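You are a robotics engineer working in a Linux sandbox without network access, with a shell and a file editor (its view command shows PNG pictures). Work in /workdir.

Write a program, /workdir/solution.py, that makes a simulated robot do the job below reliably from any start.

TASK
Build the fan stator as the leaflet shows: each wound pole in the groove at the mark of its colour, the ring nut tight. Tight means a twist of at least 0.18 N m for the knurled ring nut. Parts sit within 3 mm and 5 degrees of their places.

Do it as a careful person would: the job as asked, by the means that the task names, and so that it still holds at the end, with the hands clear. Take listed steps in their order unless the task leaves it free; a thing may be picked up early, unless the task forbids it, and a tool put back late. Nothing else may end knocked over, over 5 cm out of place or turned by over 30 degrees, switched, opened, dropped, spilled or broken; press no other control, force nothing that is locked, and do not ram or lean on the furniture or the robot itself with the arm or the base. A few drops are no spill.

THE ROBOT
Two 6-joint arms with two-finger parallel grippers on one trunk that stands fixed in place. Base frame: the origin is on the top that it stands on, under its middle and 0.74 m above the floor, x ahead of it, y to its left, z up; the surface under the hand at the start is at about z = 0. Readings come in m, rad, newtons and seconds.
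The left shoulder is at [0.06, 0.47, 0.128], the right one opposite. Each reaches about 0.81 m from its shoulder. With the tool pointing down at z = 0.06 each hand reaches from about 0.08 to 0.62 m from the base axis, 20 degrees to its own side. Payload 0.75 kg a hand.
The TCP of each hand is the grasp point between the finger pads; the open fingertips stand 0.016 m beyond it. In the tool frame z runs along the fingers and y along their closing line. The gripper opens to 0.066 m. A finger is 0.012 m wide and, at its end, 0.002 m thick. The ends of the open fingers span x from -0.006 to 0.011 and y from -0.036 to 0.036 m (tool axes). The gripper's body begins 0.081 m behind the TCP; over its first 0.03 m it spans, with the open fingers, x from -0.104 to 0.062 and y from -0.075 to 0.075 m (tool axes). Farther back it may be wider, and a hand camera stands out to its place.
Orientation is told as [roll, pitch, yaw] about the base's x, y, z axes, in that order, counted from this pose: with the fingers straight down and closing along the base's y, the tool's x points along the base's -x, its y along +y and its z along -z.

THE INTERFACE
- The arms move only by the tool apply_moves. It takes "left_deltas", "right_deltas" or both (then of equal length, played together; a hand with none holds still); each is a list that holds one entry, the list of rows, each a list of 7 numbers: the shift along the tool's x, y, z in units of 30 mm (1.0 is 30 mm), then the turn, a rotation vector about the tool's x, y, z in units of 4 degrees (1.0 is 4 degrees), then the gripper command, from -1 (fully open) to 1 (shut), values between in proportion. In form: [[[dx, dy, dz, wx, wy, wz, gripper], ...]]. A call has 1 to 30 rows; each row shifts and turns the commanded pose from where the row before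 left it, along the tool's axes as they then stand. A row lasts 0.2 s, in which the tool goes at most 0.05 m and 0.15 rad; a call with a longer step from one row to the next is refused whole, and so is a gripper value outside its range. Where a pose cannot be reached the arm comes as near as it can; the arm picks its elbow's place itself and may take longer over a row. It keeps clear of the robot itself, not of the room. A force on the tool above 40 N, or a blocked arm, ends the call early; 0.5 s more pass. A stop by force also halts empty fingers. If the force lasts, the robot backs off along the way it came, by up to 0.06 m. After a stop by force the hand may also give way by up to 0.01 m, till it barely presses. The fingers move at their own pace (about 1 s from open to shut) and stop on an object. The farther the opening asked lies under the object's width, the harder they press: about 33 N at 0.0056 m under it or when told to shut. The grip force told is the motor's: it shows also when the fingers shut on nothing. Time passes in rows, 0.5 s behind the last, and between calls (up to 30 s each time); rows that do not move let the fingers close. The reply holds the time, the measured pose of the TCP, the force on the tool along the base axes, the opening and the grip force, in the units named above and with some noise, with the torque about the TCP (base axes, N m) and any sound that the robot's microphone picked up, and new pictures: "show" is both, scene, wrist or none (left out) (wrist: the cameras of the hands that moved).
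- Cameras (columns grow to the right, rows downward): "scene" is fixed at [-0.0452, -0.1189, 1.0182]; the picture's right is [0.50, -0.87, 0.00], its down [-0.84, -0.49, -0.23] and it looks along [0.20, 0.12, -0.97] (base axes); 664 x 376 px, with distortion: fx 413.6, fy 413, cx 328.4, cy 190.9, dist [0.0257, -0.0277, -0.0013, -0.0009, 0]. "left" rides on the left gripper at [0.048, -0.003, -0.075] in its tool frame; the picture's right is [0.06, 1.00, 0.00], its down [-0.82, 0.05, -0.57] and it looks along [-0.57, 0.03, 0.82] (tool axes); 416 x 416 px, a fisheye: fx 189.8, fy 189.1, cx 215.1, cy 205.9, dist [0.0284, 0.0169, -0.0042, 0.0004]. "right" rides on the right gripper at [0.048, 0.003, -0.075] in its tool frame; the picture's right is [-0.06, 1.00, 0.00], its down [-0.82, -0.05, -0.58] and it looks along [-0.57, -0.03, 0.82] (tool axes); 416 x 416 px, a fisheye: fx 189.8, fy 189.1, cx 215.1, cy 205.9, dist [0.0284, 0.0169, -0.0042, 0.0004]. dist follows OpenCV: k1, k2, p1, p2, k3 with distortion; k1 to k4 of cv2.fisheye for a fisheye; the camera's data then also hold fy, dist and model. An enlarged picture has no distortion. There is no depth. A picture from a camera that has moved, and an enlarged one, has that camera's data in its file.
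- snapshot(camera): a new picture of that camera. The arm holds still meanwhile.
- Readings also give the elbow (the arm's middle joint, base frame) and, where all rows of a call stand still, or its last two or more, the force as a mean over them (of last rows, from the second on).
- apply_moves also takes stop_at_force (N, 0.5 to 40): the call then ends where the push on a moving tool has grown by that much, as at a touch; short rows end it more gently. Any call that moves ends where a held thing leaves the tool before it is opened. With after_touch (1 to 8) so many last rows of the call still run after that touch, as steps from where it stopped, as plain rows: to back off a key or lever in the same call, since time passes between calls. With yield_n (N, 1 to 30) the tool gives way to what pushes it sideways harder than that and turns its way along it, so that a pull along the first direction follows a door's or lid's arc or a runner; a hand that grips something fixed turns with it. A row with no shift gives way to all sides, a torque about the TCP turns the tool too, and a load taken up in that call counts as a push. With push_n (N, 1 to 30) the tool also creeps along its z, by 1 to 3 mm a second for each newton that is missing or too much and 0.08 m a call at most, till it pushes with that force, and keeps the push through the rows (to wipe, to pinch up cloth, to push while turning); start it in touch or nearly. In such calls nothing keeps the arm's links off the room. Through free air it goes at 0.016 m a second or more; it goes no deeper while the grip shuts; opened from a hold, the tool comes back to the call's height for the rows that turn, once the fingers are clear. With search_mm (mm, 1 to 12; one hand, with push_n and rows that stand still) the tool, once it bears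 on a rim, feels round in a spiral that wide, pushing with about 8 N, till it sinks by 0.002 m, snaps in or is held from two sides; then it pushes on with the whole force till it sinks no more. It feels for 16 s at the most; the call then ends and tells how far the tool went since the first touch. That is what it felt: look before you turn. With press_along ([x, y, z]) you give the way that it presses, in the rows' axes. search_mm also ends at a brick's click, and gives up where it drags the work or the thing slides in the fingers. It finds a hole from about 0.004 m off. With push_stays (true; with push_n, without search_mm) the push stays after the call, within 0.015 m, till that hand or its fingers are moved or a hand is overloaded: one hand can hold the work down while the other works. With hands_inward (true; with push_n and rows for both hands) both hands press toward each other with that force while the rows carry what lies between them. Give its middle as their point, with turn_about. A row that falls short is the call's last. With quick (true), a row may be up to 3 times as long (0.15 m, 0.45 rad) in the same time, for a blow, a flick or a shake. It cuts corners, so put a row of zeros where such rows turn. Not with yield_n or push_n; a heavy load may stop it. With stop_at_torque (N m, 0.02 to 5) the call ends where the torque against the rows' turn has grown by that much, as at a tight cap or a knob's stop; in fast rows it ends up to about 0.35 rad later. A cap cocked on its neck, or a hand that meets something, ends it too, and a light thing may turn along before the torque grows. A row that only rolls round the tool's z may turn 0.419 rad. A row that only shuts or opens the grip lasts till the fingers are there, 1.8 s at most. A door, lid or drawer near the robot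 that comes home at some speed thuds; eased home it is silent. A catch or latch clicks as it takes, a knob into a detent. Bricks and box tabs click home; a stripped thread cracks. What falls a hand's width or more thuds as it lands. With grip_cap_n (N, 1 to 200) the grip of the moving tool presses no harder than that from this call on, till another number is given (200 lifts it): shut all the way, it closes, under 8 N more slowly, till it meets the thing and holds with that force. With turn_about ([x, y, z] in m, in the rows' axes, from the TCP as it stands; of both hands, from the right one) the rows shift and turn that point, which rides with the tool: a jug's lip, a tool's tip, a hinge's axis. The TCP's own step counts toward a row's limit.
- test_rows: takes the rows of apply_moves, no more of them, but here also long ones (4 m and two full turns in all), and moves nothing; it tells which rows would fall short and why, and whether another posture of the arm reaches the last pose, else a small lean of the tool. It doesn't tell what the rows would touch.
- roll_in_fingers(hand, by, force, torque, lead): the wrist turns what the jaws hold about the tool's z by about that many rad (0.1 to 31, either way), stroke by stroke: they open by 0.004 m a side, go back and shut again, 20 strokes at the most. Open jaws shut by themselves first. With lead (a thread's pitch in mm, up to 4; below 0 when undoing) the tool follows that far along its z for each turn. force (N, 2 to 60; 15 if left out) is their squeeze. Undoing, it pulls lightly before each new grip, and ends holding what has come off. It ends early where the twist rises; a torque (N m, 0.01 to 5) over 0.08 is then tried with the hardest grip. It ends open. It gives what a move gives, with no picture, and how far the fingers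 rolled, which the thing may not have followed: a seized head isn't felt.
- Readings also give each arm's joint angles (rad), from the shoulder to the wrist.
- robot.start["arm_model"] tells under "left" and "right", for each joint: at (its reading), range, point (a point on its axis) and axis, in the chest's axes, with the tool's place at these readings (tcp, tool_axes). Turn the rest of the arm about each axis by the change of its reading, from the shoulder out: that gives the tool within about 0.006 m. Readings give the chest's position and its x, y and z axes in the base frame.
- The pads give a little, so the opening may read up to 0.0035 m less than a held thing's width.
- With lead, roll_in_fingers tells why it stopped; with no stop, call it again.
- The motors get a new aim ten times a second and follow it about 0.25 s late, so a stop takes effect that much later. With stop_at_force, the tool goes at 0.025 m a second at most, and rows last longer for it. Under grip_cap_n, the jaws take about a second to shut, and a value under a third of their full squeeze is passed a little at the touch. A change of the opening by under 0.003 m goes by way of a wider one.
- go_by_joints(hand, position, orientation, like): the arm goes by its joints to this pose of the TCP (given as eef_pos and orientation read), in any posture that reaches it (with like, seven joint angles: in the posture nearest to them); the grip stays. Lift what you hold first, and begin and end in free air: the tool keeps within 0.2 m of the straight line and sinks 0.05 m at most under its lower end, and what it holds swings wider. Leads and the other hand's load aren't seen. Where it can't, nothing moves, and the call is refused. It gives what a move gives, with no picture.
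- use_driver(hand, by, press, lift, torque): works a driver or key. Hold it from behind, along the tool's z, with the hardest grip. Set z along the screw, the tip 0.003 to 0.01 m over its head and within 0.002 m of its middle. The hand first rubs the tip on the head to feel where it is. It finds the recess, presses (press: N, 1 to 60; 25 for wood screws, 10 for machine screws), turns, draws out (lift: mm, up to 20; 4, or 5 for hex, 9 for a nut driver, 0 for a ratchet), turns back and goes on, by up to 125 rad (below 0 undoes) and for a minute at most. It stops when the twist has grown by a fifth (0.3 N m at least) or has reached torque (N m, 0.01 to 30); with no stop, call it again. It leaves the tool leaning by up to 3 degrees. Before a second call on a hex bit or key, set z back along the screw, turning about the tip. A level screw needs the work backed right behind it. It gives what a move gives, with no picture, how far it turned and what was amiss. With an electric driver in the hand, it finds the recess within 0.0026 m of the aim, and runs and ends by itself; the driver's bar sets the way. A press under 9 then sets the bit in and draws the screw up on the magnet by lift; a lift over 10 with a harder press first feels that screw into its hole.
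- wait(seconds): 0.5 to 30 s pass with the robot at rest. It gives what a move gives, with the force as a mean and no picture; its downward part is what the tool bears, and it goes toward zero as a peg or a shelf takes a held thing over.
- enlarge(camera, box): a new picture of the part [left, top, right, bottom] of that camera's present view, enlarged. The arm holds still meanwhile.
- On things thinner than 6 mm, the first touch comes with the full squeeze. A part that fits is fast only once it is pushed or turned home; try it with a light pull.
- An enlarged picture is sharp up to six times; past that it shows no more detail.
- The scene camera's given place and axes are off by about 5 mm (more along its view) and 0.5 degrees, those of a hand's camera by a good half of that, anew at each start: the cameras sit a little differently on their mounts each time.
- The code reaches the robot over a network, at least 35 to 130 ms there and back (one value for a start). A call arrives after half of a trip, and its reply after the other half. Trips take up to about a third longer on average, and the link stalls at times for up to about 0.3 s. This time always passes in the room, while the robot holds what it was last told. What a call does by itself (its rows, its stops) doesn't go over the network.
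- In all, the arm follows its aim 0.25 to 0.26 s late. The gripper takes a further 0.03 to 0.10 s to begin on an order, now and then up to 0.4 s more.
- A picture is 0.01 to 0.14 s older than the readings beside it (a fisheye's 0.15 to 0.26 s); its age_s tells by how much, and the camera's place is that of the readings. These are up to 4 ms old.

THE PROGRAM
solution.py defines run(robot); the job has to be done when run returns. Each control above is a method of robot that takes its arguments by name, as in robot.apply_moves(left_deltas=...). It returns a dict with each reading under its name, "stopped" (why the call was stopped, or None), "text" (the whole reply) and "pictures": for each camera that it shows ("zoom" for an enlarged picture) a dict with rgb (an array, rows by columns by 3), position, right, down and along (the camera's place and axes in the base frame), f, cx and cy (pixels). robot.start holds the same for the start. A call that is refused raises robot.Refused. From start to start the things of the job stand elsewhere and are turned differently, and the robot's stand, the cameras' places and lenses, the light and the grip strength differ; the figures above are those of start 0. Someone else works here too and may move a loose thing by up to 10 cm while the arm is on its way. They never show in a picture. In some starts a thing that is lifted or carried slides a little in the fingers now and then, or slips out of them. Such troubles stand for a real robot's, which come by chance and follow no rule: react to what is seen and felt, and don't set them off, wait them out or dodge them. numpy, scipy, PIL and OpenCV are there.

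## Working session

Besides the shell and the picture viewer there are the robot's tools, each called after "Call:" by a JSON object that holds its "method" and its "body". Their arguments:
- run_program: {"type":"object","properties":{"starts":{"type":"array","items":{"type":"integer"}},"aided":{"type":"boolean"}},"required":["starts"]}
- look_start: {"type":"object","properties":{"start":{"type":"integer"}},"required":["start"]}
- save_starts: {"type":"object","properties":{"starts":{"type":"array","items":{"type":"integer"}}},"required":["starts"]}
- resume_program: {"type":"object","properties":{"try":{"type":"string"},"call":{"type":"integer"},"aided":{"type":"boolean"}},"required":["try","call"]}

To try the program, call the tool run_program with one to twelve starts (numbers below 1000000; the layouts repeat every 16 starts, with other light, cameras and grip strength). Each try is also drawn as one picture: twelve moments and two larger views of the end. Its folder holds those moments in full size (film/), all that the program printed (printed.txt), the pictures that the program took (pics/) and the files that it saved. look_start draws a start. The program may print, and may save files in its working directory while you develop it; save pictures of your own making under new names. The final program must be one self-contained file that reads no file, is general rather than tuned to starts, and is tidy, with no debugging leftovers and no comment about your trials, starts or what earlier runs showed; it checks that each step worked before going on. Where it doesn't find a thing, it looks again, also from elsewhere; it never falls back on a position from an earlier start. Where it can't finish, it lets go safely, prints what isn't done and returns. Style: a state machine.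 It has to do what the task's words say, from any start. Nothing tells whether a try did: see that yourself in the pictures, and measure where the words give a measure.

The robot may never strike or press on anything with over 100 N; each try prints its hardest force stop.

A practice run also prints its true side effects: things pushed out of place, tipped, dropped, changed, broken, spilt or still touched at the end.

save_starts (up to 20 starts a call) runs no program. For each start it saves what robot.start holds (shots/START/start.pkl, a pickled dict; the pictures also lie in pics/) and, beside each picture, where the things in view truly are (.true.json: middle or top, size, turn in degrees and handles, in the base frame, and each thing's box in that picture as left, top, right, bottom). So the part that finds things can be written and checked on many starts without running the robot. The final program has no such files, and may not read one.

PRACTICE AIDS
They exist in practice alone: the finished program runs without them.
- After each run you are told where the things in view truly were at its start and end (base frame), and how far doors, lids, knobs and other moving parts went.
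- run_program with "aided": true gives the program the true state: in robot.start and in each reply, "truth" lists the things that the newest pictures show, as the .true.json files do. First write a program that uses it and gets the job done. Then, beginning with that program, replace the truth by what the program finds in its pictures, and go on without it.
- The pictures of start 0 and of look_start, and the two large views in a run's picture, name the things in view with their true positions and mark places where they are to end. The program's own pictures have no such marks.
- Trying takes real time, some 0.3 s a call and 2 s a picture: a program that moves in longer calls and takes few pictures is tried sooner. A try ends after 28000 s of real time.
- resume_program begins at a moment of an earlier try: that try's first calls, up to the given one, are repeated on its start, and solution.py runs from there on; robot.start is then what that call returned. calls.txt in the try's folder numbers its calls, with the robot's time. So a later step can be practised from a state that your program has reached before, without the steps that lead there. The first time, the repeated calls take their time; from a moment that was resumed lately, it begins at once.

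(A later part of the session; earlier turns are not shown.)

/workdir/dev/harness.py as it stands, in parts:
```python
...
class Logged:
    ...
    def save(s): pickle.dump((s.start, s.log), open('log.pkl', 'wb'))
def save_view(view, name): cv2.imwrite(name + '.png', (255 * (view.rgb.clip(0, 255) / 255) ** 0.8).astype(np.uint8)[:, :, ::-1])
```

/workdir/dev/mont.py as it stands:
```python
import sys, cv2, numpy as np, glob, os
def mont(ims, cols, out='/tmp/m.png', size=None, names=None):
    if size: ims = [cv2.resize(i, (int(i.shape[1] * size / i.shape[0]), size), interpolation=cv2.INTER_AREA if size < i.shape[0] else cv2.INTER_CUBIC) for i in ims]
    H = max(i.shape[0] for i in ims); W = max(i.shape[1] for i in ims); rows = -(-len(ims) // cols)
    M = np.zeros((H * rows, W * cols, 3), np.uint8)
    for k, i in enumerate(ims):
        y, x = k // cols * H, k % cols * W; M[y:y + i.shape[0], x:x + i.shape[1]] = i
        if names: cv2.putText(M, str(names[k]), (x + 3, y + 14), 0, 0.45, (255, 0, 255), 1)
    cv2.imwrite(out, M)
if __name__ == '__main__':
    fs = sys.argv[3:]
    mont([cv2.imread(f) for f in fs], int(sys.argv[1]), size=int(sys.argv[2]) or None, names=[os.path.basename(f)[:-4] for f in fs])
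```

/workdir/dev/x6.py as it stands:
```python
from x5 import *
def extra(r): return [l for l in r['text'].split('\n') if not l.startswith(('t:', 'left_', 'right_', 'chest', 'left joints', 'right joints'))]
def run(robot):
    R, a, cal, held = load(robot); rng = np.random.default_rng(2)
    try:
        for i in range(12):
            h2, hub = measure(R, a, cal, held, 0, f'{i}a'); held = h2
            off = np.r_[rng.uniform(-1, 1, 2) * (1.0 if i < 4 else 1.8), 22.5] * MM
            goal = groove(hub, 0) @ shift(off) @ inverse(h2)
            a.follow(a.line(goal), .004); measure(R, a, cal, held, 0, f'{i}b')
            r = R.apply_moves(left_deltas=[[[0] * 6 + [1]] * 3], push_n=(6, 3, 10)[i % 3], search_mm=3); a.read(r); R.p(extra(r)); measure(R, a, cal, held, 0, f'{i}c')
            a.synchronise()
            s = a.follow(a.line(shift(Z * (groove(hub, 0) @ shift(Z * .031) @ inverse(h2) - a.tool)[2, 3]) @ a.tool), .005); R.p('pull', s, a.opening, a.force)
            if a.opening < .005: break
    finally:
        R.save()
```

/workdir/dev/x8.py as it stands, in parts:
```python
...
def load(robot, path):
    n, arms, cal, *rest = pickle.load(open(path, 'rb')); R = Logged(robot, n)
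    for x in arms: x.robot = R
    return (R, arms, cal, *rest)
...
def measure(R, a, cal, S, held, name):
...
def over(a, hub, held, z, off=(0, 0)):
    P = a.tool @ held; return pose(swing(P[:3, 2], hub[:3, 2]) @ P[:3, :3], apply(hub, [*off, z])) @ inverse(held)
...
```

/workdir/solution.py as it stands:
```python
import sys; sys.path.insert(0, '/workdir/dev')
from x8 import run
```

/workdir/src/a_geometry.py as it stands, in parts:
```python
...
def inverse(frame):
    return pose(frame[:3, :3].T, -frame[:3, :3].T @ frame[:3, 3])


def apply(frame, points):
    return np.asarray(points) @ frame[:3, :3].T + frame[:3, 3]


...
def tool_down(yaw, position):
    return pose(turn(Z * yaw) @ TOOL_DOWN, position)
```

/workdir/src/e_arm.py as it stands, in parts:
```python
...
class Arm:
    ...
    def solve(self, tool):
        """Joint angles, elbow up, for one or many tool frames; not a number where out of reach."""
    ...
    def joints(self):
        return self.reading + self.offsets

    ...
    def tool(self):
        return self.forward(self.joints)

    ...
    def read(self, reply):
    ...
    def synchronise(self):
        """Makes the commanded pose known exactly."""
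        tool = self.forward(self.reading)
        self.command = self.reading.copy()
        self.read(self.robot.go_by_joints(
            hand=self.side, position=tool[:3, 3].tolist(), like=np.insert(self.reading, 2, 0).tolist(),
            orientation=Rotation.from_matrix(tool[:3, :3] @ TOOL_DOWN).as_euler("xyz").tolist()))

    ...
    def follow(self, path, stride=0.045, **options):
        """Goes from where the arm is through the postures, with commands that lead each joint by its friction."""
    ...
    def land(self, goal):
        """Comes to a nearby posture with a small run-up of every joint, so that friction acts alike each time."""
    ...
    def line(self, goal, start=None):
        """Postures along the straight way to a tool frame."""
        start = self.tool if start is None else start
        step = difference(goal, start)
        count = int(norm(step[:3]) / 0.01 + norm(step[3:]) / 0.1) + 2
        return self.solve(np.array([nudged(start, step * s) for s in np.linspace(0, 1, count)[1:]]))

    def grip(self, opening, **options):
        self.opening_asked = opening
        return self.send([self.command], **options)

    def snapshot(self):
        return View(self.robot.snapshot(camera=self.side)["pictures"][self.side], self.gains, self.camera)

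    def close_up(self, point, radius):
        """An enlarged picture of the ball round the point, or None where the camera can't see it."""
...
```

View /tmp/m.png

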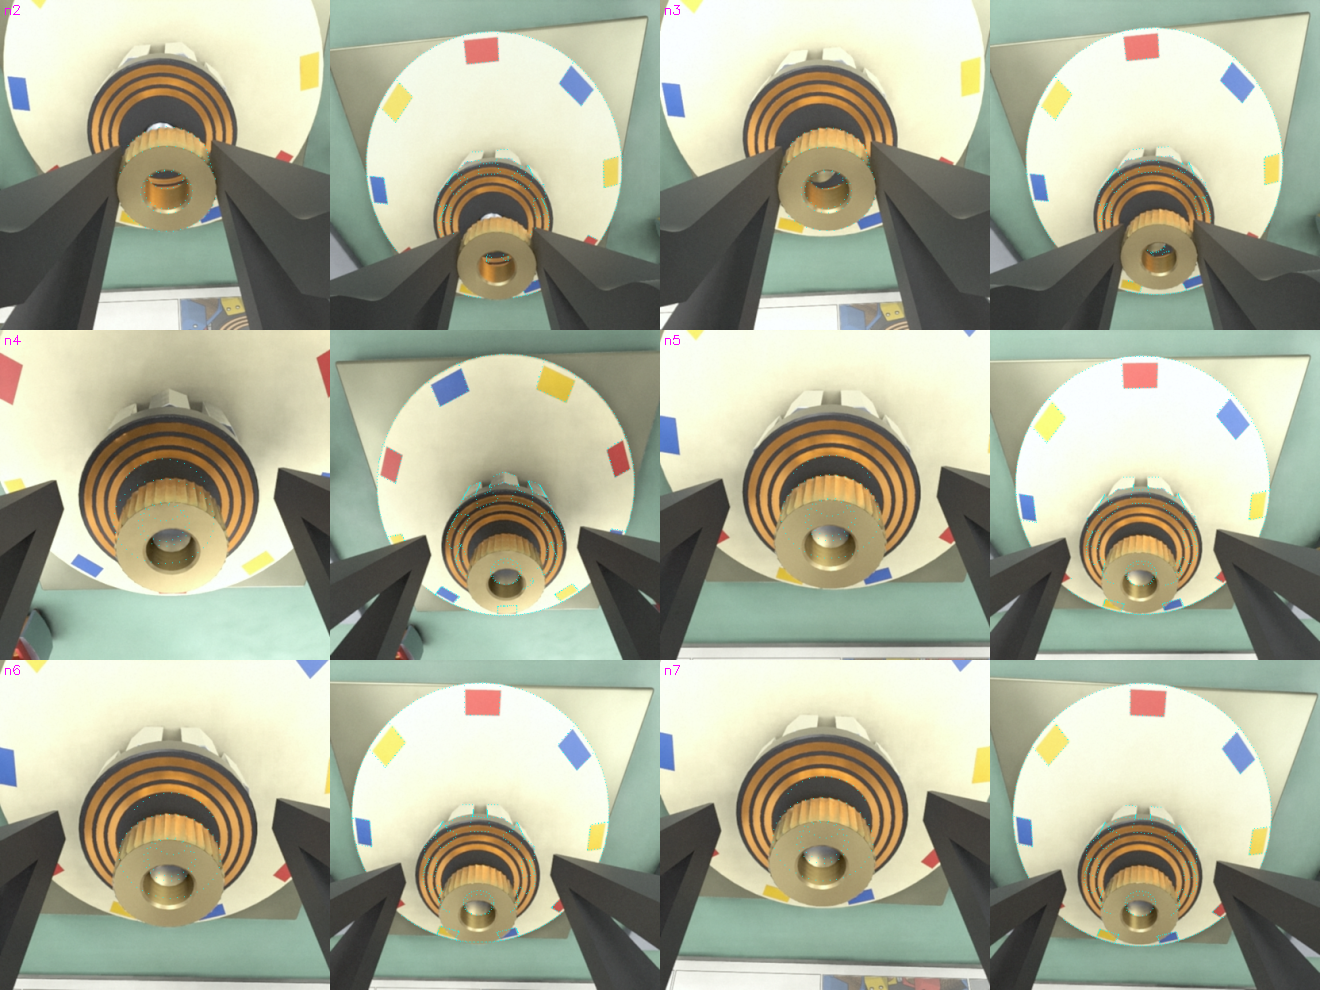

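```bash
cd /workdir; cat > dev/x9.py <<'E'
from x8 import *
def tr(R):
    return [(t['name'][:7], t['centre'], t.get('yaw')) for t in R.last_truth if any(n in t['name'] for n in ('nut', 'hub', 'conn'))]
def run(robot):
    R, arms, cal, held, hub = load(robot, '/workdir/runs/017_start6/state.pkl'); a = arms[1]
    try:
        a.land(a.solve(over(a, hub, held, .072))); held, hub = measure(R, a, cal, NUT, held, 'n2'); R.p(R.last_truth)
        a.follow(a.line(over(a, hub, held, .063)), .002); held, hub = measure(R, a, cal, NUT, held, 'n3'); R.p(tr(R), a.joints, (a.reading - a.command) * 1e3)
        for i in range(8):
            r = R.roll_in_fingers(hand='right', by=6.28, force=15, torque=.3, lead=1.5); a.read(r); R.p(extra(r), a.torque, R.log[-1][3], a.joints, a.tool[:3, 3] * 1e3)
            v = a.close_up(apply(hub, Z * .06), .04); save_view(v, f'k{i}'); R.p(tr(R))
            if len(extra(r)) > 2: break
    finally:
        R.save()
E
sed -i 's/from x8/from x9/' solution.py; cat solution.py
```

```text
import sys; sys.path.insert(0, '/workdir/dev')
from x9 import run
```

Call:
{"method": "resume_program", "body": {"try": "017_start6", "call": 66, "aided": true}}

```text
start 6: the program ran to its end; ended at 346 s after 20 calls; force stops 0; side effects: poles nut is still touched; picture: runs/018_start6/film.png
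truly, at the start (base frame, m): red wound pole middle [0.348, 0.205, 0.031], turned 26.0 degrees; yellow wound pole middle [0.231, 0.294, 0.031], turned 125.0 degrees; blue wound pole middle [0.276, -0.26, 0.031], turned 74.0 degrees; red wound pole middle [0.161, 0.085, 0.023], turned -86.0 degrees; yellow wound pole middle [0.163, -0.271, 0.023], turned -85.0 degrees; blue wound pole middle [0.406, 0.267, 0.023], turned 24.0 degrees; red wound pole middle [0.215, -0.138, 0.031], turned 171.0 degrees; yellow wound pole middle [0.292, 0.109, 0.031], turned -51.0 degrees; blue wound pole middle [0.231, 0.205, 0.031], turned -179.0 degrees; connection ring middle [0.317, -0.149, 0.013], turned -144.0 degrees; knurled ring nut middle [0.355, -0.255, 0.015], turned 41.0 degrees; stator hub stand middle [0.27, -0.01, 0.034], turned -90.0 degrees; stator leaflet middle [0.5, -0.01, 0.133], turned -90.0 degrees; ring board middle [0.281, -0.222, 0.004], turned -75.0 degrees; pole board middle [0.27, 0.205, 0.004], turned -90.0 degrees
truly, at the end (base frame, m): red wound pole middle [0.348, 0.205, 0.031], turned 26.0 degrees; yellow wound pole middle [0.231, 0.294, 0.031], turned 125.0 degrees; blue wound pole middle [0.276, -0.26, 0.031], turned 74.0 degrees; red wound pole middle [0.161, 0.085, 0.023], turned -86.0 degrees; yellow wound pole middle [0.163, -0.271, 0.023], turned -85.0 degrees; blue wound pole middle [0.406, 0.267, 0.023], turned 24.0 degrees; red wound pole middle [0.215, -0.138, 0.031], turned 171.0 degrees; yellow wound pole middle [0.292, 0.109, 0.031], turned -51.0 degrees; blue wound pole middle [0.231, 0.205, 0.031], turned -179.0 degrees; connection ring middle [0.27, -0.011, 0.048], turned -11.0 degrees; knurled ring nut middle [0.27, -0.011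, 0.06], turned 85.0 degrees; stator hub stand middle [0.27, -0.011, 0.034], turned -90.0 degrees; stator leaflet middle [0.5, -0.01, 0.133], turned -90.0 degrees; ring board middle [0.281, -0.223, 0.004], turned -75.0 degrees; pole board middle [0.27, 0.205, 0.004], turned -90.0 degrees; varnish tin middle [0.64, 0.52, 0.06], turned -78.0 degrees
```

```bash
cd /workdir; cat runs/018_start6/log.txt | cut -c1-1100;  python3 dev/mont.py 4 330 runs/018_start6/k*.png
```

```text
[69 t89] n2 q 0.55 0.50 rel [ 0.43  0.62 68.57] [0.2 0.7] held [-0.2 -0.8 14. ] [-1.1 -0.3] F [-0.7 -2.4 -0.1] op 0.0266 z 0.08317395417848078
[69 t89] [{'name': 'red wound pole', 'centre': [0.348, 0.205, 0.031], 'size': [0.038, 0.034, 0.045], 'yaw': 26.0, 'tilt': 0, 'foot_top_z': [0.008, 0.053]}, {'name': 'yellow wound pole', 'centre': [0.231, 0.294, 0.031], 'size': [0.038, 0.034, 0.045], 'yaw': 125.0, 'tilt': 0, 'foot_top_z': [0.008, 0.053]}, {'name': 'blue wound pole', 'centre': [0.276, -0.26, 0.031], 'size': [0.038, 0.034, 0.045], 'yaw': 74.0, 'tilt': 0, 'foot_top_z': [0.008, 0.053]}, {'name': 'red wound pole', 'centre': [0.161, 0.085, 0.023], 'size': [0.038, 0.034, 0.045], 'yaw': -86.0, 'tilt': 0, 'foot_top_z': [0.0, 0.045]}, {'name': 'yellow wound pole', 'centre': [0.163, -0.271, 0.023], 'size': [0.038, 0.034, 0.045], 'yaw': -85.0, 'tilt': 0, 'foot_top_z': [0.0, 0.045]}, {'name': 'blue wound pole', 'centre': [0.406, 0.267, 0.023], 'size': [0.038, 0.034, 0.045], 'yaw': 24.0, 'tilt': 0, 'foot_top_z': [0.0, 0.045]}, {'name': 'red wound pole', 'centre': [0.215, -0.138, 0.031], 'size': [0.038, 0.034, 0.045], 'yaw': 171.0, 'tilt': 0, 'foot_top_z': [0.008, 0.053]}, {'name': 'yellow wound pole', 'centre': [0.292, 0.109, 0.031
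[72 t91] n3 q 0.54 0.52 rel [ 0.54 -0.8  66.31] [0.2 0. ] held [-0.3 -0.8 14.2] [-1.   0.1] F [-2.2 -5.5  0.8] op 0.0266 z 0.0811683707636186
[72 t91] [('connect', [0.27, -0.01, 0.048], -145.0), ('knurled', [0.269, -0.009, 0.073], 40.0), ('stator ', [0.27, -0.01, 0.034], -90.0)] [ 1.18  0.58  1.22 -0.02  1.34  1.18] [-1.91  3.01 18.74  4.97 -6.3   0.3 ]
[73 t119] ['fingers rolled: 6.283', 'strokes: 3'] [-0.1   0.04  0.02] 20.309617519378662 [ 1.18  0.58  1.22 -0.01  1.34  1.15] [257.73  -3.81  78.11]
[74 t119] [('connect', [0.27, -0.01, 0.048], -145.0), ('knurled', [0.27, -0.01, 0.069], 36.0), ('stator ', [0.27, -0.01, 0.034], -90.0)]
[75 t149] ['fingers rolled: 6.283', 'strokes: 4'] [0.05 0.   0.04] 20.715902090072632 [ 1.18  0.58  1.22 -0.02  1.34  1.13] [256.54  -4.28  75.08]
[76 t149] [('connect', [0.27, -0.01, 0.048], -145.0), ('knurled', [0.27, -0.01, 0.067], 38.0), ('stator ', [0.27, -0.01, 0.034], -90.0)]
[77 t179] ['fingers rolled: 6.283', 'strokes: 4'] [-0.09  0.08 -0.02] 23.324946403503418 [ 1.17  0.59  1.22 -0.02  1.34  1.1 ] [259.06  -4.2   75.4 ]
[78 t179] [('connect', [0.27, -0.01, 0.048], -145.0), ('knurled', [0.27, -0.01, 0.065], 38.0), ('stator ', [0.27, -0.01, 0.034], -90.0)]
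[79 t217] ['fingers rolled: 6.283', 'strokes: 4'] [-0.04  0.03  0.  ] 30.513996601104736 [ 1.18  0.59  1.23 -0.02  1.33  1.08] [257.17  -4.37  71.71]
[80 t217] [('connect', [0.27, -0.011, 0.048], -146.0), ('knurled', [0.27, -0.011, 0.063], 39.0), ('stator ', [0.27, -0.011, 0.034], -90.0)]
[81 t248] ['fingers rolled: 6.283', 'strokes: 4'] [-0.07  0.06 -0.04] 30.85384511947632 [ 1.17  0.59  1.24 -0.03  1.31  2.26] [259.3   -5.71  67.6 ]
[82 t248] [('connect', [0.269, -0.012, 0.048], -128.0), ('knurled', [0.27, -0.011, 0.062], 42.0), ('stator ', [0.27, -0.011, 0.034], -90.0)]
[83 t310] ['fingers rolled: 6.283', 'strokes: 6'] [-0.05  0.02 -0.02] 54.60938000679016 [ 1.18  0.59  1.25 -0.02  1.3   1.31] [257.02  -4.85  65.77]
[84 t310] [('connect', [0.27, -0.012, 0.048], -111.0), ('knurled', [0.27, -0.011, 0.06], 86.0), ('stator ', [0.27, -0.011, 0.034], -90.0)]
[85 t346] ['fingers rolled: 3.578', 'strokes: 2', 'stopped: the grip shut on nothing'] [ 0.17 -0.1   0.03] 28.754066467285156 [ 1.17  0.59  1.23 -0.02  1.32  1.63] [257.99  -4.55  70.22]
[86 t346] [('connect', [0.27, -0.011, 0.048], -11.0), ('knurled', [0.27, -0.011, 0.06], 85.0), ('stator ', [0.27, -0.011, 0.034], -90.0)]
```

```bash
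cd /workdir; cat > dev/x9.py <<'E'
from x8 import *
def tr(R):
    return [(t['name'][:7], t['centre'], t.get('yaw')) for t in R.last_truth if any(n in t['name'] for n in ('nut', 'hub', 'conn'))]
def run(robot):
    R, arms, cal, held, hub = load(robot, '/workdir/runs/017_start6/state.pkl'); a = arms[1]; R.base = 79
    try:
        a.read(robot.start); a.opening_asked = .044; a.synchronise()
        for i in range(6):
            a.land(a.solve(tool_down(0, apply(hub, Z * (.077 if i == 0 else .075 if i == 1 else .074)))))
            R.p('at', (inverse(hub) @ a.tool)[:3, 3] * 1e3)
            r = R.roll_in_fingers(hand='right', by=6.28, force=15, torque=.25, lead=1.75); a.read(r); R.p(extra(r), a.torque, R.log[-1][3], a.joints, (inverse(hub) @ a.tool)[:3, 3] * 1e3)
            v = a.close_up(apply(hub, Z * .06), .04); save_view(v, f'k{i}'); R.p(tr(R))
            a.synchronise()
            if len(extra(r)) > 2 and i > 2: break
    finally:
        R.save()
E

```

```text
(no output)
```

Call:
{"method": "resume_program", "body": {"try": "018_start6", "call": 79, "aided": true}}

```text
start 6: the program ran to its end; ended at 349 s after 17 calls; force stops 0; side effects: poles ring is still touched; picture: runs/019_start6/film.png
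truly, at the start (base frame, m): red wound pole middle [0.348, 0.205, 0.031], turned 26.0 degrees; yellow wound pole middle [0.231, 0.294, 0.031], turned 125.0 degrees; blue wound pole middle [0.276, -0.26, 0.031], turned 74.0 degrees; red wound pole middle [0.161, 0.085, 0.023], turned -86.0 degrees; yellow wound pole middle [0.163, -0.271, 0.023], turned -85.0 degrees; blue wound pole middle [0.406, 0.267, 0.023], turned 24.0 degrees; red wound pole middle [0.215, -0.138, 0.031], turned 171.0 degrees; yellow wound pole middle [0.292, 0.109, 0.031], turned -51.0 degrees; blue wound pole middle [0.231, 0.205, 0.031], turned -179.0 degrees; connection ring middle [0.317, -0.149, 0.013], turned -144.0 degrees; knurled ring nut middle [0.355, -0.255, 0.015], turned 41.0 degrees; stator hub stand middle [0.27, -0.01, 0.034], turned -90.0 degrees; stator leaflet middle [0.5, -0.01, 0.133], turned -90.0 degrees; ring board middle [0.281, -0.222, 0.004], turned -75.0 degrees; pole board middle [0.27, 0.205, 0.004], turned -90.0 degrees
truly, at the end (base frame, m): red wound pole middle [0.348, 0.205, 0.031], turned 26.0 degrees; yellow wound pole middle [0.231, 0.294, 0.031], turned 125.0 degrees; blue wound pole middle [0.276, -0.26, 0.031], turned 74.0 degrees; red wound pole middle [0.161, 0.085, 0.023], turned -86.0 degrees; yellow wound pole middle [0.163, -0.271, 0.023], turned -85.0 degrees; blue wound pole middle [0.406, 0.267, 0.023], turned 24.0 degrees; red wound pole middle [0.215, -0.138, 0.031], turned 171.0 degrees; yellow wound pole middle [0.292, 0.109, 0.031], turned -51.0 degrees; blue wound pole middle [0.231, 0.205, 0.031], turned -179.0 degrees; connection ring middle [0.27, -0.015, 0.048], turned -148.0 degrees; knurled ring nut middle [0.27, -0.015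, 0.059], turned -32.0 degrees; stator hub stand middle [0.27, -0.015, 0.034], turned -91.0 degrees; ring board middle [0.281, -0.223, 0.004], turned -75.0 degrees; pole board middle [0.27, 0.205, 0.004], turned -90.0 degrees; stator leaflet middle [0.5, -0.01, 0.133], turned -90.0 degrees; varnish tin middle [0.64, 0.52, 0.06], turned -78.0 degrees
```

```bash
cd /workdir; cat runs/019_start6/log.txt | cut -c1-600
```

```text
[81 t220] at [ 0.11 -1.11 78.26]
[82 t249] ['fingers rolled: 6.283', 'strokes: 3'] [ 0.06 -0.08  0.02] 15.06804609298706 [1.17 0.58 1.22 0.   1.35 1.14] [ 1.06  0.92 77.45]
[83 t249] [('connect', [0.27, -0.012, 0.048], -146.0), ('knurled', [0.27, -0.011, 0.062], 40.0), ('stator ', [0.27, -0.011, 0.034], -90.0)]
[85 t252] at [-0.62 -0.83 74.83]
[86 t280] ['fingers rolled: 6.283', 'strokes: 3'] [0.02 0.02 0.  ] 17.809074640274048 [1.17 0.59 1.23 0.01 1.34 1.14] [ 1.92  0.92 71.32]
[87 t280] [('connect', [0.27, -0.012, 0.048], -146.0), ('knurled', [0.27, -0.011, 0.06], 39.0), ('stator ', [0.27, -0.011, 0.034], -90.0)]
[89 t284] at [ 0.5   0.7  74.69]
[90 t324] ['fingers rolled: 2.653', 'strokes: 2', 'stopped: the grip shut on nothing'] [ 0.08 -0.07  0.  ] 18.128061294555664 [1.16 0.59 1.18 0.01 1.37 2.  ] [-2.33 -4.25 82.44]
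[91 t324] [('connect', [0.27, -0.015, 0.048], -147.0), ('knurled', [0.27, -0.014, 0.059], -28.0), ('stator ', [0.27, -0.014, 0.034], -91.0)]
[93 t328] at [-0.51 -0.55 74.45]
[94 t348] ['fingers rolled: 1.361', 'strokes: 2', 'stopped: the twist at the wrist rose to the torque asked for'] [-0.01  0.05  0.  ] 13.350579261779785 [1.18 0.59 1.23 0.   1.34 1.69] [ 7.42 -0.84 69.79]
[95 t348] [('connect', [0.27, -0.015, 0.048], -148.0), ('knurled', [0.27, -0.015, 0.059], -32.0), ('stator ', [0.27, -0.015, 0.034], -91.0)]
```

```bash
cd /workdir; cat > dev/x9.py <<'E'
from x8 import *
def tr(R):
    return [(t['name'][:7], t['centre'], t.get('yaw')) for t in R.last_truth if any(n in t['name'] for n in ('nut', 'hub'))]
def roll(R, a, by, step, **o):
    n = int(np.ceil(abs(by) / step)); g = float(np.clip(1 - 2 * a.opening_asked / WIDEST, -1, 1)); s = None
    rows = [[0, 0, 0, 0, 0, by / n / (4 * DEG), g]] * n
    r = R.apply_moves(**{a.side + '_deltas': [rows]}, **o); a.read(r)
    a.command = a.reading.copy() if r['stopped'] else a.command + [0, 0, 0, 0, 0, by * a.signs[5]]
    return r['stopped']
def run(robot):
    R, arms, cal, held, hub = load(robot, '/workdir/runs/017_start6/state.pkl'); a = arms[1]; R.base = 83
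    try:
        a.read(robot.start); a.opening_asked = .040; a.synchronise()
        def log(s): R.snapshot(camera='right'); R.p(s, a.torque, a.force, a.opening, a.squeeze, 'J6 %.3f lag %.3f' % (a.joints[5], (a.command - a.reading)[5]), (inverse(hub) @ a.tool)[:3, 3] * 1e3, tr(R))
        q = a.solve(tool_down(0, apply(hub, Z * .075))); q[5] = -2.7; a.follow([q]); a.land(q); log('at')
        for i in range(4):
            a.grip(0, grip_cap_n=10); log('grip')
            s = roll(R, a, 5.4, .3, stop_at_torque=.12); log(s)
            if s: break
            a.grip(.038); roll(R, a, -5.4, .41); log('back')
        a.grip(.038); a.follow([q]); a.land(q); log('at')
        a.grip(0, grip_cap_n=200); log('grip')
        for i in range(30):
            s = roll(R, a, .03 if i < 20 else .1, .03); log(s); R.p(extra(R.log[-2][2]))
    finally:
        R.save()
E

```

```text
(no output)
```

Call:
{"method": "resume_program", "body": {"try": "019_start6", "call": 83, "aided": true}}

```text
start 6: the program ran to its end; ended at 314 s after 81 calls; force stops 0; side effects: none; picture: runs/020_start6/film.png
truly, at the start (base frame, m): red wound pole middle [0.348, 0.205, 0.031], turned 26.0 degrees; yellow wound pole middle [0.231, 0.294, 0.031], turned 125.0 degrees; blue wound pole middle [0.276, -0.26, 0.031], turned 74.0 degrees; red wound pole middle [0.161, 0.085, 0.023], turned -86.0 degrees; yellow wound pole middle [0.163, -0.271, 0.023], turned -85.0 degrees; blue wound pole middle [0.406, 0.267, 0.023], turned 24.0 degrees; red wound pole middle [0.215, -0.138, 0.031], turned 171.0 degrees; yellow wound pole middle [0.292, 0.109, 0.031], turned -51.0 degrees; blue wound pole middle [0.231, 0.205, 0.031], turned -179.0 degrees; connection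 ring middle [0.317, -0.149, 0.013], turned -144.0 degrees; knurled ring nut middle [0.355, -0.255, 0.015], turned 41.0 degrees; stator hub stand middle [0.27, -0.01, 0.034], turned -90.0 degrees; stator leaflet middle [0.5, -0.01, 0.133], turned -90.0 degrees; ring board middle [0.281, -0.222, 0.004], turned -75.0 degrees; pole board middle [0.27, 0.205, 0.004], turned -90.0 degrees
truly, at the end (base frame, m): red wound pole middle [0.348, 0.205, 0.031], turned 26.0 degrees; yellow wound pole middle [0.231, 0.294, 0.031], turned 125.0 degrees; blue wound pole middle [0.276, -0.26, 0.031], turned 74.0 degrees; red wound pole middle [0.161, 0.085, 0.023], turned -86.0 degrees; yellow wound pole middle [0.163, -0.271, 0.023], turned -85.0 degrees; blue wound pole middle [0.406, 0.267, 0.023], turned 24.0 degrees; red wound pole middle [0.215, -0.138, 0.031], turned 171.0 degrees; yellow wound pole middle [0.292, 0.109, 0.031], turned -51.0 degrees; blue wound pole middle [0.231, 0.205, 0.031], turned -179.0 degrees; connection ring middle [0.27, -0.012, 0.048], turned -146.0 degrees; knurled ring nut middle [0.27, -0.011, 0.059], turned -31.0 degrees; stator hub stand middle [0.27, -0.011, 0.034], turned -90.0 degrees; stator leaflet middle [0.5, -0.01, 0.133], turned -90.0 degrees; pole board middle [0.27, 0.205, 0.004], turned -90.0 degrees; ring board middle [0.281, -0.223, 0.004], turned -75.0 degrees; varnish tin middle [0.64, 0.52, 0.06], turned -78.0 degrees
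```

```bash
cd /workdir; cat runs/020_start6/log.txt | grep -v '\] \[\]' | cut -c1-300
```

```text
[87 t258] at [ 0.02 -0.04  0.  ] [-2.8 -3.2  0. ] 0.0396 0.0 J6 -2.704 lag 0.004 [-0.61 -1.72 78.99] [('knurled', [0.27, -0.011, 0.062], 40.0), ('stator ', [0.27, -0.011, 0.034], -90.0)]
[89 t260] grip [0.05 0.04 0.05] [-1.16 -5.13  0.5 ] 0.027 8.9 J6 -2.701 lag 0.002 [-1.19 -0.74 78.  ] [('knurled', [0.27, -0.011, 0.062], 41.0), ('stator ', [0.27, -0.011, 0.034], -90.0)]
[91 t265] None [-0.18  0.09  0.05] [-0.4 -3.3  2.4] 0.027 9.1 J6 2.687 lag 0.013 [ 0.04  0.24 76.22] [('knurled', [0.27, -0.011, 0.06], 102.0), ('stator ', [0.27, -0.011, 0.034], -90.0)]
[94 t269] back [ 0.    0.01 -0.02] [-1.1 -2.7  0.1] 0.0381 0.1 J6 -2.694 lag -0.006 [ 1.49 -2.04 76.44] [('knurled', [0.27, -0.011, 0.06], 102.0), ('stator ', [0.27, -0.011, 0.034], -90.0)]
[96 t271] grip [-0.1   0.09  0.02] [-0.92 -4.28  0.41] 0.0274 7.9 J6 -2.704 lag 0.005 [-0.68 -0.74 76.41] [('knurled', [0.27, -0.011, 0.06], 102.0), ('stator ', [0.27, -0.011, 0.034], -90.0)]
[98 t274] stopped in row 10 (right hand): the torque grew by the amount asked; the commanded pose is now the measured one [ 0.05 -0.02 -0.08] [ 0.  -2.  -0.4] 0.0274 9.1 J6 -0.466 lag 0.000 [ 0.16  1.02 75.85] [('knurled', [0.27, -0.011, 0.059], -31.0), ('stator ', [0.27, -0.011, 0.034], -90.0)]
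[102 t281] at [ 0.1  -0.08  0.01] [-1.9 -4.2 -1.2] 0.0381 0.0 J6 -2.715 lag 0.023 [-0.51 -1.41 84.75] [('knurled', [0.27, -0.011, 0.059], -31.0), ('stator ', [0.27, -0.011, 0.034], -90.0)]
[104 t282] grip [-0.05 -0.01  0.02] [-1.09 -2.82 -0.2 ] 0.0 24.4 J6 -2.715 lag 0.023 [-0.21 -1.71 84.76] [('knurled', [0.27, -0.011, 0.059], -31.0), ('stator ', [0.27, -0.011, 0.034], -90.0)]
[106 t283] None [-0.06  0.02  0.  ] [-0.2 -0.6  0.7] 0.0 24.8 J6 -2.689 lag 0.027 [-0.21 -1.82 84.77] [('knurled', [0.27, -0.011, 0.059], -31.0), ('stator ', [0.27, -0.011, 0.034], -90.0)]
[108 t284] None [-0.01  0.   -0.01] [-0.5 -2.8  0.1] 0.0 24.7 J6 -2.660 lag 0.028 [-0.21 -1.9  84.65] [('knurled', [0.27, -0.011, 0.059], -31.0), ('stator ', [0.27, -0.011, 0.034], -90.0)]
[110 t285] None [ 0.    0.01 -0.02] [ 0.7 -1.1  0.7] 0.0 24.0 J6 -2.625 lag 0.023 [-0.02 -2.01 84.56] [('knurled', [0.27, -0.011, 0.059], -31.0), ('stator ', [0.27, -0.011, 0.034], -90.0)]
[112 t286] None [-0.04  0.02 -0.01] [-0.1 -1.7  0.5] 0.0 24.6 J6 -2.596 lag 0.025 [-0.01 -2.   84.44] [('knurled', [0.27, -0.011, 0.059], -31.0), ('stator ', [0.27, -0.011, 0.034], -90.0)]
[114 t286] None [-0.03  0.02  0.03] [-0.7 -2.9  0. ] 0.0 24.3 J6 -2.569 lag 0.027 [ 0.08 -2.11 84.36] [('knurled', [0.27, -0.011, 0.059], -31.0), ('stator ', [0.27, -0.011, 0.034], -90.0)]
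[116 t287] None [-0.06  0.04  0.  ] [-0.6 -1.  -0.1] 0.0 24.6 J6 -2.540 lag 0.028 [ 0.08 -2.11 84.36] [('knurled', [0.27, -0.011, 0.059], -31.0), ('stator ', [0.27, -0.011, 0.034], -90.0)]
[118 t288] None [-0.01  0.   -0.02] [-0.3 -1.4 -0.3] 0.0 24.6 J6 -2.502 lag 0.020 [ 0.18 -2.2  84.25] [('knurled', [0.27, -0.011, 0.059], -31.0), ('stator ', [0.27, -0.011, 0.034], -90.0)]
[120 t289] None [-0.08  0.02  0.  ] [0.1 1.2 1.4] 0.0 24.3 J6 -2.474 lag 0.023 [ 0.18 -2.3  84.06] [('knurled', [0.27, -0.011, 0.059], -31.0), ('stator ', [0.27, -0.011, 0.034], -90.0)]
[122 t290] None [-0.02 -0.01  0.  ] [ 0.6 -0.2  0.6] 0.0 24.4 J6 -2.449 lag 0.027 [ 0.17 -2.3  83.95] [('knurled', [0.27, -0.011, 0.059], -31.0), ('stator ', [0.27, -0.011, 0.034], -90.0)]
[124 t291] None [ 0.03 -0.03 -0.01] [-0.8 -1.4  0.2] 0.0 24.8 J6 -2.421 lag 0.029 [ 0.18 -2.31 83.87] [('knurled', [0.27, -0.011, 0.059], -31.0), ('stator ', [0.27, -0.011, 0.034], -90.0)]
[126 t292] None [ 0.03 -0.03 -0.02] [-0.7 -1.4 -0.6] 0.0 24.8 J6 -2.388 lag 0.026 [ 0.28 -2.4  83.76] [('knurled', [0.27, -0.011, 0.059], -31.0), ('stator ', [0.27, -0.011, 0.034], -90.0)]
[128 t292] None [-0.04  0.07  0.  ] [1.2 0.9 0.6] 0.0 24.7 J6 -2.359 lag 0.027 [ 0.38 -2.41 83.77] [('knurled', [0.27, -0.011, 0.059], -31.0), ('stator ', [0.27, -0.011, 0.034], -90.0)]
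[130 t293] None [0.08 0.   0.02] [-1.2 -3.2 -0.6] 0.0 24.4 J6 -2.326 lag 0.024 [ 0.37 -2.5  83.76] [('knurled', [0.27, -0.011, 0.059], -31.0), ('stator ', [0.27, -0.011, 0.034], -90.0)]
[132 t294] None [ 0.   -0.01  0.  ] [-0.6 -2.4  0.4] 0.0 25.0 J6 -2.302 lag 0.030 [ 0.27 -2.61 83.77] [('knurled', [0.27, -0.011, 0.059], -31.0), ('stator ', [0.27, -0.011, 0.034], -90.0)]
[134 t295] None [ 0.01  0.01 -0.01] [-0.3 -1.5  1.2] 0.0 24.9 J6 -2.271 lag 0.029 [ 0.27 -2.7  83.75] [('knurled', [0.27, -0.011, 0.059], -31.0), ('stator ', [0.27, -0.011, 0.034], -90.0)]
[136 t296] None [ 0.1  -0.07  0.  ] [-0.7 -1.5  0.2] 0.0 24.7 J6 -2.241 lag 0.029 [ 0.27 -2.71 83.77] [('knurled', [0.27, -0.011, 0.059], -31.0), ('stator ', [0.27, -0.011, 0.034], -90.0)]
[138 t297] None [ 0.09 -0.1   0.01] [-1.  -2.8 -1.5] 0.0 24.7 J6 -2.203 lag 0.021 [ 0.27 -2.7  83.76] [('knurled', [0.27, -0.011, 0.059], -31.0), ('stator ', [0.27, -0.011, 0.034], -90.0)]
[140 t298] None [0.01 0.01 0.01] [0.  0.3 0.1] 0.0 24.5 J6 -2.179 lag 0.027 [ 0.37 -2.7  83.75] [('knurled', [0.27, -0.011, 0.059], -31.0), ('stator ', [0.27, -0.011, 0.034], -90.0)]
[142 t298] None [0.02 0.   0.04] [-0.7 -0.7 -0.2] 0.0 24.5 J6 -2.144 lag 0.022 [ 0.48 -2.71 83.56] [('knurled', [0.27, -0.011, 0.059], -31.0), ('stator ', [0.27, -0.011, 0.034], -90.0)]
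[144 t300] None [-0.01 -0.04  0.  ] [-0.6 -0.4  0.2] 0.0 24.1 J6 -2.120 lag 0.028 [ 0.47 -2.7  83.46] [('knurled', [0.27, -0.011, 0.059], -31.0), ('stator ', [0.27, -0.011, 0.034], -90.0)]
[146 t301] None [ 0.02 -0.02  0.02] [-1.  -0.5 -0.4] 0.0 24.3 J6 -2.020 lag 0.029 [ 0.57 -2.89 83.35] [('knurled', [0.27, -0.011, 0.059], -31.0), ('stator ', [0.27, -0.011, 0.034], -90.0)]
[148 t302] None [0.03 0.01 0.01] [ 0.  -0.8 -0.2] 0.0 24.7 J6 -1.919 lag 0.028 [ 0.57 -2.81 83.17] [('knurled', [0.27, -0.011, 0.059], -31.0), ('stator ', [0.27, -0.011, 0.034], -90.0)]
[150 t304] None [0.02 0.02 0.01] [-1.  -1.7 -0.7] 0.0 24.4 J6 -1.820 lag 0.028 [ 0.57 -2.71 83.07] [('knurled', [0.27, -0.011, 0.059], -31.0), ('stator ', [0.27, -0.011, 0.034], -90.0)]
[152 t305] None [0.08 0.   0.01] [ 0.  -1.8  0.1] 0.0 24.5 J6 -1.718 lag 0.026 [ 0.67 -2.7  82.96] [('knurled', [0.27, -0.011, 0.059], -31.0), ('stator ', [0.27, -0.011, 0.034], -90.0)]
[154 t307] None [ 0.09 -0.03  0.02] [-1.  -2.4 -1.1] 0.0 24.5 J6 -1.613 lag 0.021 [ 0.78 -2.7  82.86] [('knurled', [0.27, -0.011, 0.059], -31.0), ('stator ', [0.27, -0.011, 0.034], -90.0)]
[156 t308] None [0.08 0.   0.06] [-1.1 -1.6  0.1] 0.0 24.3 J6 -1.522 lag 0.030 [ 0.86 -2.6  81.98] [('knurled', [0.27, -0.011, 0.059], -31.0), ('stator ', [0.27, -0.011, 0.034], -90.0)]
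[158 t310] None [ 0.08 -0.05  0.04] [-1.4 -2.  -1. ] 0.0 24.3 J6 -1.421 lag 0.029 [ 0.97 -2.5  82.08] [('knurled', [0.27, -0.011, 0.059], -31.0), ('stator ', [0.27, -0.011, 0.034], -90.0)]
[160 t311] None [-0.02 -0.01  0.02] [-0.1 -0.6  0.1] 0.0 24.1 J6 -1.321 lag 0.029 [ 1.07 -2.61 82.48] [('knurled', [0.27, -0.011, 0.059], -31.0), ('stator ', [0.27, -0.011, 0.034], -90.0)]
[162 t313] None [ 0.06 -0.01  0.02] [-1.9 -3.4 -1.2] 0.0 24.0 J6 -1.220 lag 0.028 [ 1.28 -2.73 83.  ] [('knurled', [0.27, -0.011, 0.059], -31.0), ('stator ', [0.27, -0.011, 0.034], -90.0)]
[164 t314] None [0.08 0.   0.03] [-2.1 -4.5 -1.1] 0.0 24.7 J6 -1.122 lag 0.030 [ 1.37 -2.93 83.1 ] [('knurled', [0.27, -0.011, 0.059], -31.0), ('stator ', [0.27, -0.011, 0.034], -90.0)]
```

```bash
cd /workdir; python3 - <<'E'
s=open('dev/x9.py').read()
s=s[:s.index('def run')]+'''def run(robot):
    R, arms, cal, held, hub = load(robot, '/workdir/runs/017_start6/state.pkl'); a = arms[1]; R.base = 95
    try:
        a.read(robot.start); a.opening_asked = 0; a.command = a.reading.copy()
        def log(s): R.snapshot(camera='right'); R.p(s, a.torque, a.force, a.opening, a.squeeze, 'J6 %.3f lag %.3f' % (a.joints[5], (a.command - a.reading)[5]), (inverse(hub) @ a.tool)[:3, 3] * 1e3, tr(R))
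        log(roll(R, a, 1.8, .3))
        a.grip(0, grip_cap_n=200); log('grip')
        for i in range(36):
            s = roll(R, a, .025 if i < 28 else .1, .025); log(s); R.p(extra(R.log[-2][2]))
    finally:
        R.save()
'''
open('dev/x9.py','w').write(s)
E
```

```text
(no output)
```

Call:
{"method": "resume_program", "body": {"try": "020_start6", "call": 95, "aided": true}}

```text
start 6: the program ran to its end; ended at 310 s after 76 calls; force stops 0; side effects: poles nut is still touched; picture: runs/021_start6/film.png
truly, at the start (base frame, m): red wound pole middle [0.348, 0.205, 0.031], turned 26.0 degrees; yellow wound pole middle [0.231, 0.294, 0.031], turned 125.0 degrees; blue wound pole middle [0.276, -0.26, 0.031], turned 74.0 degrees; red wound pole middle [0.161, 0.085, 0.023], turned -86.0 degrees; yellow wound pole middle [0.163, -0.271, 0.023], turned -85.0 degrees; blue wound pole middle [0.406, 0.267, 0.023], turned 24.0 degrees; red wound pole middle [0.215, -0.138, 0.031], turned 171.0 degrees; yellow wound pole middle [0.292, 0.109, 0.031], turned -51.0 degrees; blue wound pole middle [0.231, 0.205, 0.031], turned -179.0 degrees; connection ring middle [0.317, -0.149, 0.013], turned -144.0 degrees; knurled ring nut middle [0.355, -0.255, 0.015], turned 41.0 degrees; stator hub stand middle [0.27, -0.01, 0.034], turned -90.0 degrees; stator leaflet middle [0.5, -0.01, 0.133], turned -90.0 degrees; ring board middle [0.281, -0.222, 0.004], turned -75.0 degrees; pole board middle [0.27, 0.205, 0.004], turned -90.0 degrees
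truly, at the end (base frame, m): red wound pole middle [0.348, 0.205, 0.031], turned 26.0 degrees; yellow wound pole middle [0.231, 0.294, 0.031], turned 125.0 degrees; blue wound pole middle [0.276, -0.26, 0.031], turned 74.0 degrees; red wound pole middle [0.161, 0.085, 0.023], turned -86.0 degrees; yellow wound pole middle [0.163, -0.271, 0.023], turned -85.0 degrees; blue wound pole middle [0.406, 0.267, 0.023], turned 24.0 degrees; red wound pole middle [0.215, -0.138, 0.031], turned 171.0 degrees; yellow wound pole middle [0.292, 0.109, 0.031], turned -51.0 degrees; blue wound pole middle [0.231, 0.205, 0.031], turned -179.0 degrees; connection ring middle [0.271, -0.006, 0.048], turned -148.0 degrees; knurled ring nut middle [0.271, -0.006, 0.059], turned -37.0 degrees; stator hub stand middle [0.271, -0.006, 0.034], turned -91.0 degrees; ring board middle [0.281, -0.223, 0.004], turned -75.0 degrees; pole board middle [0.27, 0.205, 0.004], turned -90.0 degrees; stator leaflet middle [0.5, -0.01, 0.133], turned -90.0 degrees; varnish tin middle [0.64, 0.52, 0.06], turned -78.0 degrees
```

```bash
cd /workdir; cat runs/021_start6/log.txt | grep -v '\] \[\]' | sed "s/('knurled', //; s/('stator ', //" | cut -c1-200
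```

```text
[97 t273] None [-0.09  0.04  0.07] [-1.5 -6.1  2.4] 0.0274 8.3 J6 -0.913 lag 0.009 [-0.63  1.14 76.  ] [[0.27, -0.011, 0.06], -1.0), [0.27, -0.011, 0.034], -90.0)]
[99 t274] grip [ 0.   -0.03  0.05] [-1.92 -6.87  2.25] 0.0266 31.8 J6 -0.905 lag 0.001 [-0.53  1.14 76.  ] [[0.27, -0.011, 0.06], -2.0), [0.27, -0.011, 0.034], -90.0)]
[101 t274] None [-0.24  0.09  0.02] [-1.3 -3.7  6.6] 0.0266 32.1 J6 -0.883 lag 0.004 [-0.53  1.15 75.99] [[0.27, -0.011, 0.06], -3.0), [0.27, -0.011, 0.034], -90.0)]
[103 t275] None [-0.15 -0.07  0.04] [-1.4 -6.1  5.1] 0.0266 32.3 J6 -0.862 lag 0.008 [-0.53  1.24 75.91] [[0.27, -0.011, 0.06], -4.0), [0.27, -0.011, 0.034], -90.0)]
[105 t276] None [-0.02 -0.18  0.08] [ -3.3 -11.4   3. ] 0.0266 31.9 J6 -0.831 lag 0.002 [-0.53  1.24 75.91] [[0.27, -0.011, 0.06], -6.0), [0.27, -0.011, 0.034], -90.0)]
[107 t277] None [-0.1  -0.17  0.07] [-2.  -7.8  3.2] 0.0266 31.7 J6 -0.812 lag 0.008 [-0.54  1.23 75.93] [[0.27, -0.011, 0.06], -7.0), [0.27, -0.011, 0.034], -90.0)]
[109 t278] None [-0.1  -0.17  0.05] [-2.4 -7.4  4.8] 0.0266 32.4 J6 -0.792 lag 0.013 [-0.44  1.23 75.93] [[0.27, -0.011, 0.06], -8.0), [0.27, -0.011, 0.034], -90.0)]
[111 t279] None [-0.23  0.14  0.03] [-0.2 -4.7  9.6] 0.0266 32.2 J6 -0.754 lag 0.000 [-0.43  1.23 75.92] [[0.27, -0.011, 0.06], -10.0), [0.27, -0.011, 0.034], -90.0)]
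[113 t280] None [ 0.04 -0.18 -0.01] [ -4.  -10.3   0.4] 0.0266 31.6 J6 -0.734 lag 0.005 [-0.43  1.23 75.93] [[0.27, -0.011, 0.06], -12.0), [0.27, -0.011, 0.034], -90.0)]
[115 t280] None [-0.18  0.04  0.04] [-3.2 -7.2  6.5] 0.0266 31.8 J6 -0.702 lag -0.002 [-0.43  1.22 75.94] [[0.27, -0.011, 0.06], -13.0), [0.27, -0.011, 0.034], -90.0)]
[117 t281] None [-0.27  0.17  0.04] [-1.4 -4.7  9.8] 0.0266 31.9 J6 -0.685 lag 0.006 [-0.33  1.22 75.83] [[0.27, -0.011, 0.06], -14.0), [0.27, -0.011, 0.034], -90.0)]
[119 t282] None [-0.15 -0.07  0.03] [-1.8 -5.7  5.4] 0.0266 31.8 J6 -0.663 lag 0.009 [-0.33  1.23 75.93] [[0.27, -0.011, 0.06], -16.0), [0.27, -0.011, 0.034], -90.0)]
[121 t283] None [-0.27  0.25  0.06] [-0.1 -3.5  9.7] 0.0266 31.6 J6 -0.635 lag 0.006 [-0.24  1.23 75.84] [[0.27, -0.011, 0.06], -17.0), [0.27, -0.011, 0.034], -90.0)]
[123 t284] None [0.02 0.13 0.12] [-0.5 -6.8 -0.2] 0.0266 31.7 J6 -0.611 lag 0.007 [-0.24  1.24 75.82] [[0.27, -0.011, 0.06], -19.0), [0.27, -0.011, 0.034], -90.0)]
[125 t285] None [0.01 0.16 0.12] [-1.2 -6.8  0.3] 0.0266 32.3 J6 -0.590 lag 0.011 [-0.24  1.23 75.84] [[0.27, -0.011, 0.06], -20.0), [0.27, -0.011, 0.034], -90.0)]
[127 t286] None [ 0.09 -0.05  0.15] [-1.1 -8.4 -0.6] 0.0266 32.1 J6 -0.564 lag 0.010 [-0.24  1.24 75.82] [[0.27, -0.011, 0.06], -22.0), [0.27, -0.011, 0.034], -90.0)]
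[129 t286] None [-0.21 -0.01  0.16] [-0.9 -4.9  4.6] 0.0266 32.3 J6 -0.545 lag 0.016 [-0.23  1.23 75.82] [[0.27, -0.011, 0.06], -23.0), [0.27, -0.011, 0.034], -90.0)]
[131 t287] None [-0.17  0.28  0.19] [-0.5 -7.1  6.8] 0.0266 31.9 J6 -0.515 lag 0.012 [-0.13  1.24 75.82] [[0.27, -0.011, 0.059], -24.0), [0.27, -0.011, 0.034], -90.0)]
[133 t288] None [-0.18  0.26  0.18] [-1.2 -6.8  6.2] 0.0266 32.2 J6 -0.490 lag 0.011 [-0.13  1.23 75.83] [[0.27, -0.011, 0.059], -26.0), [0.27, -0.011, 0.034], -90.0)]
[135 t289] None [-0.15 -0.06  0.21] [-2.9 -6.1  4.3] 0.0266 32.3 J6 -0.470 lag 0.016 [-0.03  1.04 75.51] [[0.27, -0.011, 0.059], -27.0), [0.27, -0.011, 0.034], -90.0)]
[137 t290] None [-0.17  0.12  0.21] [-0.6 -3.7  6.4] 0.0266 32.5 J6 -0.450 lag 0.021 [-0.04  1.03 75.43] [[0.27, -0.011, 0.059], -28.0), [0.27, -0.011, 0.034], -90.0)]
[139 t291] None [ 0.   -0.08  0.34] [-2.7 -9.8  0.1] 0.0266 32.0 J6 -0.424 lag 0.020 [-0.04  1.05 75.51] [[0.27, -0.011, 0.059], -29.0), [0.27, -0.011, 0.034], -90.0)]
[141 t292] None [-0.2   0.16  0.33] [ 0.5 -3.5  9.1] 0.0266 31.7 J6 -0.399 lag 0.020 [ 0.06  0.95 75.41] [[0.27, -0.011, 0.059], -31.0), [0.27, -0.011, 0.034], -90.0)]
[143 t292] None [-0.11  0.02  0.43] [-1.1 -6.5  4.1] 0.0266 31.7 J6 -0.383 lag 0.029 [ 0.06  0.96 75.39] [[0.27, -0.011, 0.059], -31.0), [0.27, -0.011, 0.034], -90.0)]
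[145 t293] None [-0.17  0.01  0.45] [-1.2 -6.9  3.4] 0.0266 32.3 J6 -0.361 lag 0.032 [ 0.06  0.96 75.39] [[0.27, -0.011, 0.059], -33.0), [0.27, -0.011, 0.034], -90.0)]
[147 t294] None [-0.16 -0.07  0.5 ] [-0.9 -6.2  3.9] 0.0266 32.4 J6 -0.343 lag 0.039 [ 0.06  0.95 75.4 ] [[0.27, -0.011, 0.059], -33.0), [0.27, -0.011, 0.034], -90.0)]
[149 t295] None [-0.03  0.01  0.54] [-3.7 -9.3  4.1] 0.0266 31.5 J6 -0.317 lag 0.038 [ 0.15  0.95 75.41] [[0.27, -0.011, 0.059], -34.0), [0.27, -0.011, 0.034], -90.0)]
[151 t296] None [-0.02 -0.05  0.52] [-3.1 -9.5  5.7] 0.0266 32.0 J6 -0.292 lag 0.038 [ 0.16  1.23 75.43] [[0.27, -0.011, 0.059], -34.0), [0.27, -0.011, 0.034], -90.0)]
[153 t297] None [-0.01 -0.01  0.53] [-2.1 -9.7  7.7] 0.0266 32.4 J6 -0.263 lag 0.034 [ 0.28  1.54 75.41] [[0.27, -0.011, 0.059], -34.0), [0.27, -0.011, 0.034], -90.0)]
[155 t298] None [-0.05  0.26  0.49] [-0.8 -9.6  7.2] 0.0266 32.4 J6 -0.237 lag 0.033 [ 0.39  2.05 75.69] [[0.27, -0.011, 0.059], -35.0), [0.27, -0.011, 0.034], -90.0)]
[157 t299] None [-0.19  0.24  0.42] [ -3.3 -11.9  11.7] 0.0263 30.4 J6 -0.134 lag 0.030 [ 0.73  3.24 75.68] [[0.27, -0.011, 0.059], -35.0), [0.27, -0.011, 0.034], -90.0)]
[159 t300] None [-0.17  0.14  0.43] [ -5.6 -11.8   8.2] 0.0263 31.0 J6 -0.039 lag 0.035 [ 1.74  3.33 75.61] [[0.27, -0.01, 0.059], -36.0), [0.27, -0.01, 0.034], -91.0)]
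[161 t302] None [-0.07  0.1   0.19] [ -6.8 -16.4   5.9] 0.0255 28.6 J6 0.078 lag 0.019 [ 2.76  4.   75.74] [[0.27, -0.01, 0.059], -36.0), [0.27, -0.01, 0.034], -91.0)]
[163 t303] None [-0.14  0.11  0.3 ] [ -6.6 -16.7   3.6] 0.0252 26.7 J6 0.178 lag 0.018 [ 3.87  3.91 75.73] [[0.27, -0.009, 0.059], -36.0), [0.27, -0.009, 0.034], -91.0)]
[165 t305] None [-0.11  0.14  0.1 ] [ -7.3 -15.5   3.5] 0.0237 28.7 J6 0.297 lag -0.001 [ 4.76  3.1  75.76] [[0.27, -0.007, 0.059], -37.0), [0.27, -0.007, 0.034], -91.0)]
[167 t307] None [-0.28  0.16  0.06] [ -6.  -10.6   9.5] 0.0226 31.7 J6 0.395 lag 0.001 [ 5.83  1.91 75.47] [[0.271, -0.006, 0.059], -37.0), [0.271, -0.006, 0.034], -91.0)]
[169 t309] None [-0.05  0.09  0.  ] [ -8.8 -14.4   5.2] 0.0207 26.1 J6 0.499 lag -0.003 [ 7.11  1.47 75.55] [[0.271, -0.006, 0.059], -37.0), [0.271, -0.006, 0.034], -91.0)]
[171 t310] None [-0.04  0.03 -0.03] [ -9.2 -13.9   0.5] 0.0192 27.4 J6 0.594 lag 0.002 [ 8.22  1.17 75.35] [[0.271, -0.006, 0.059], -37.0), [0.271, -0.006, 0.034], -91.0)]
```

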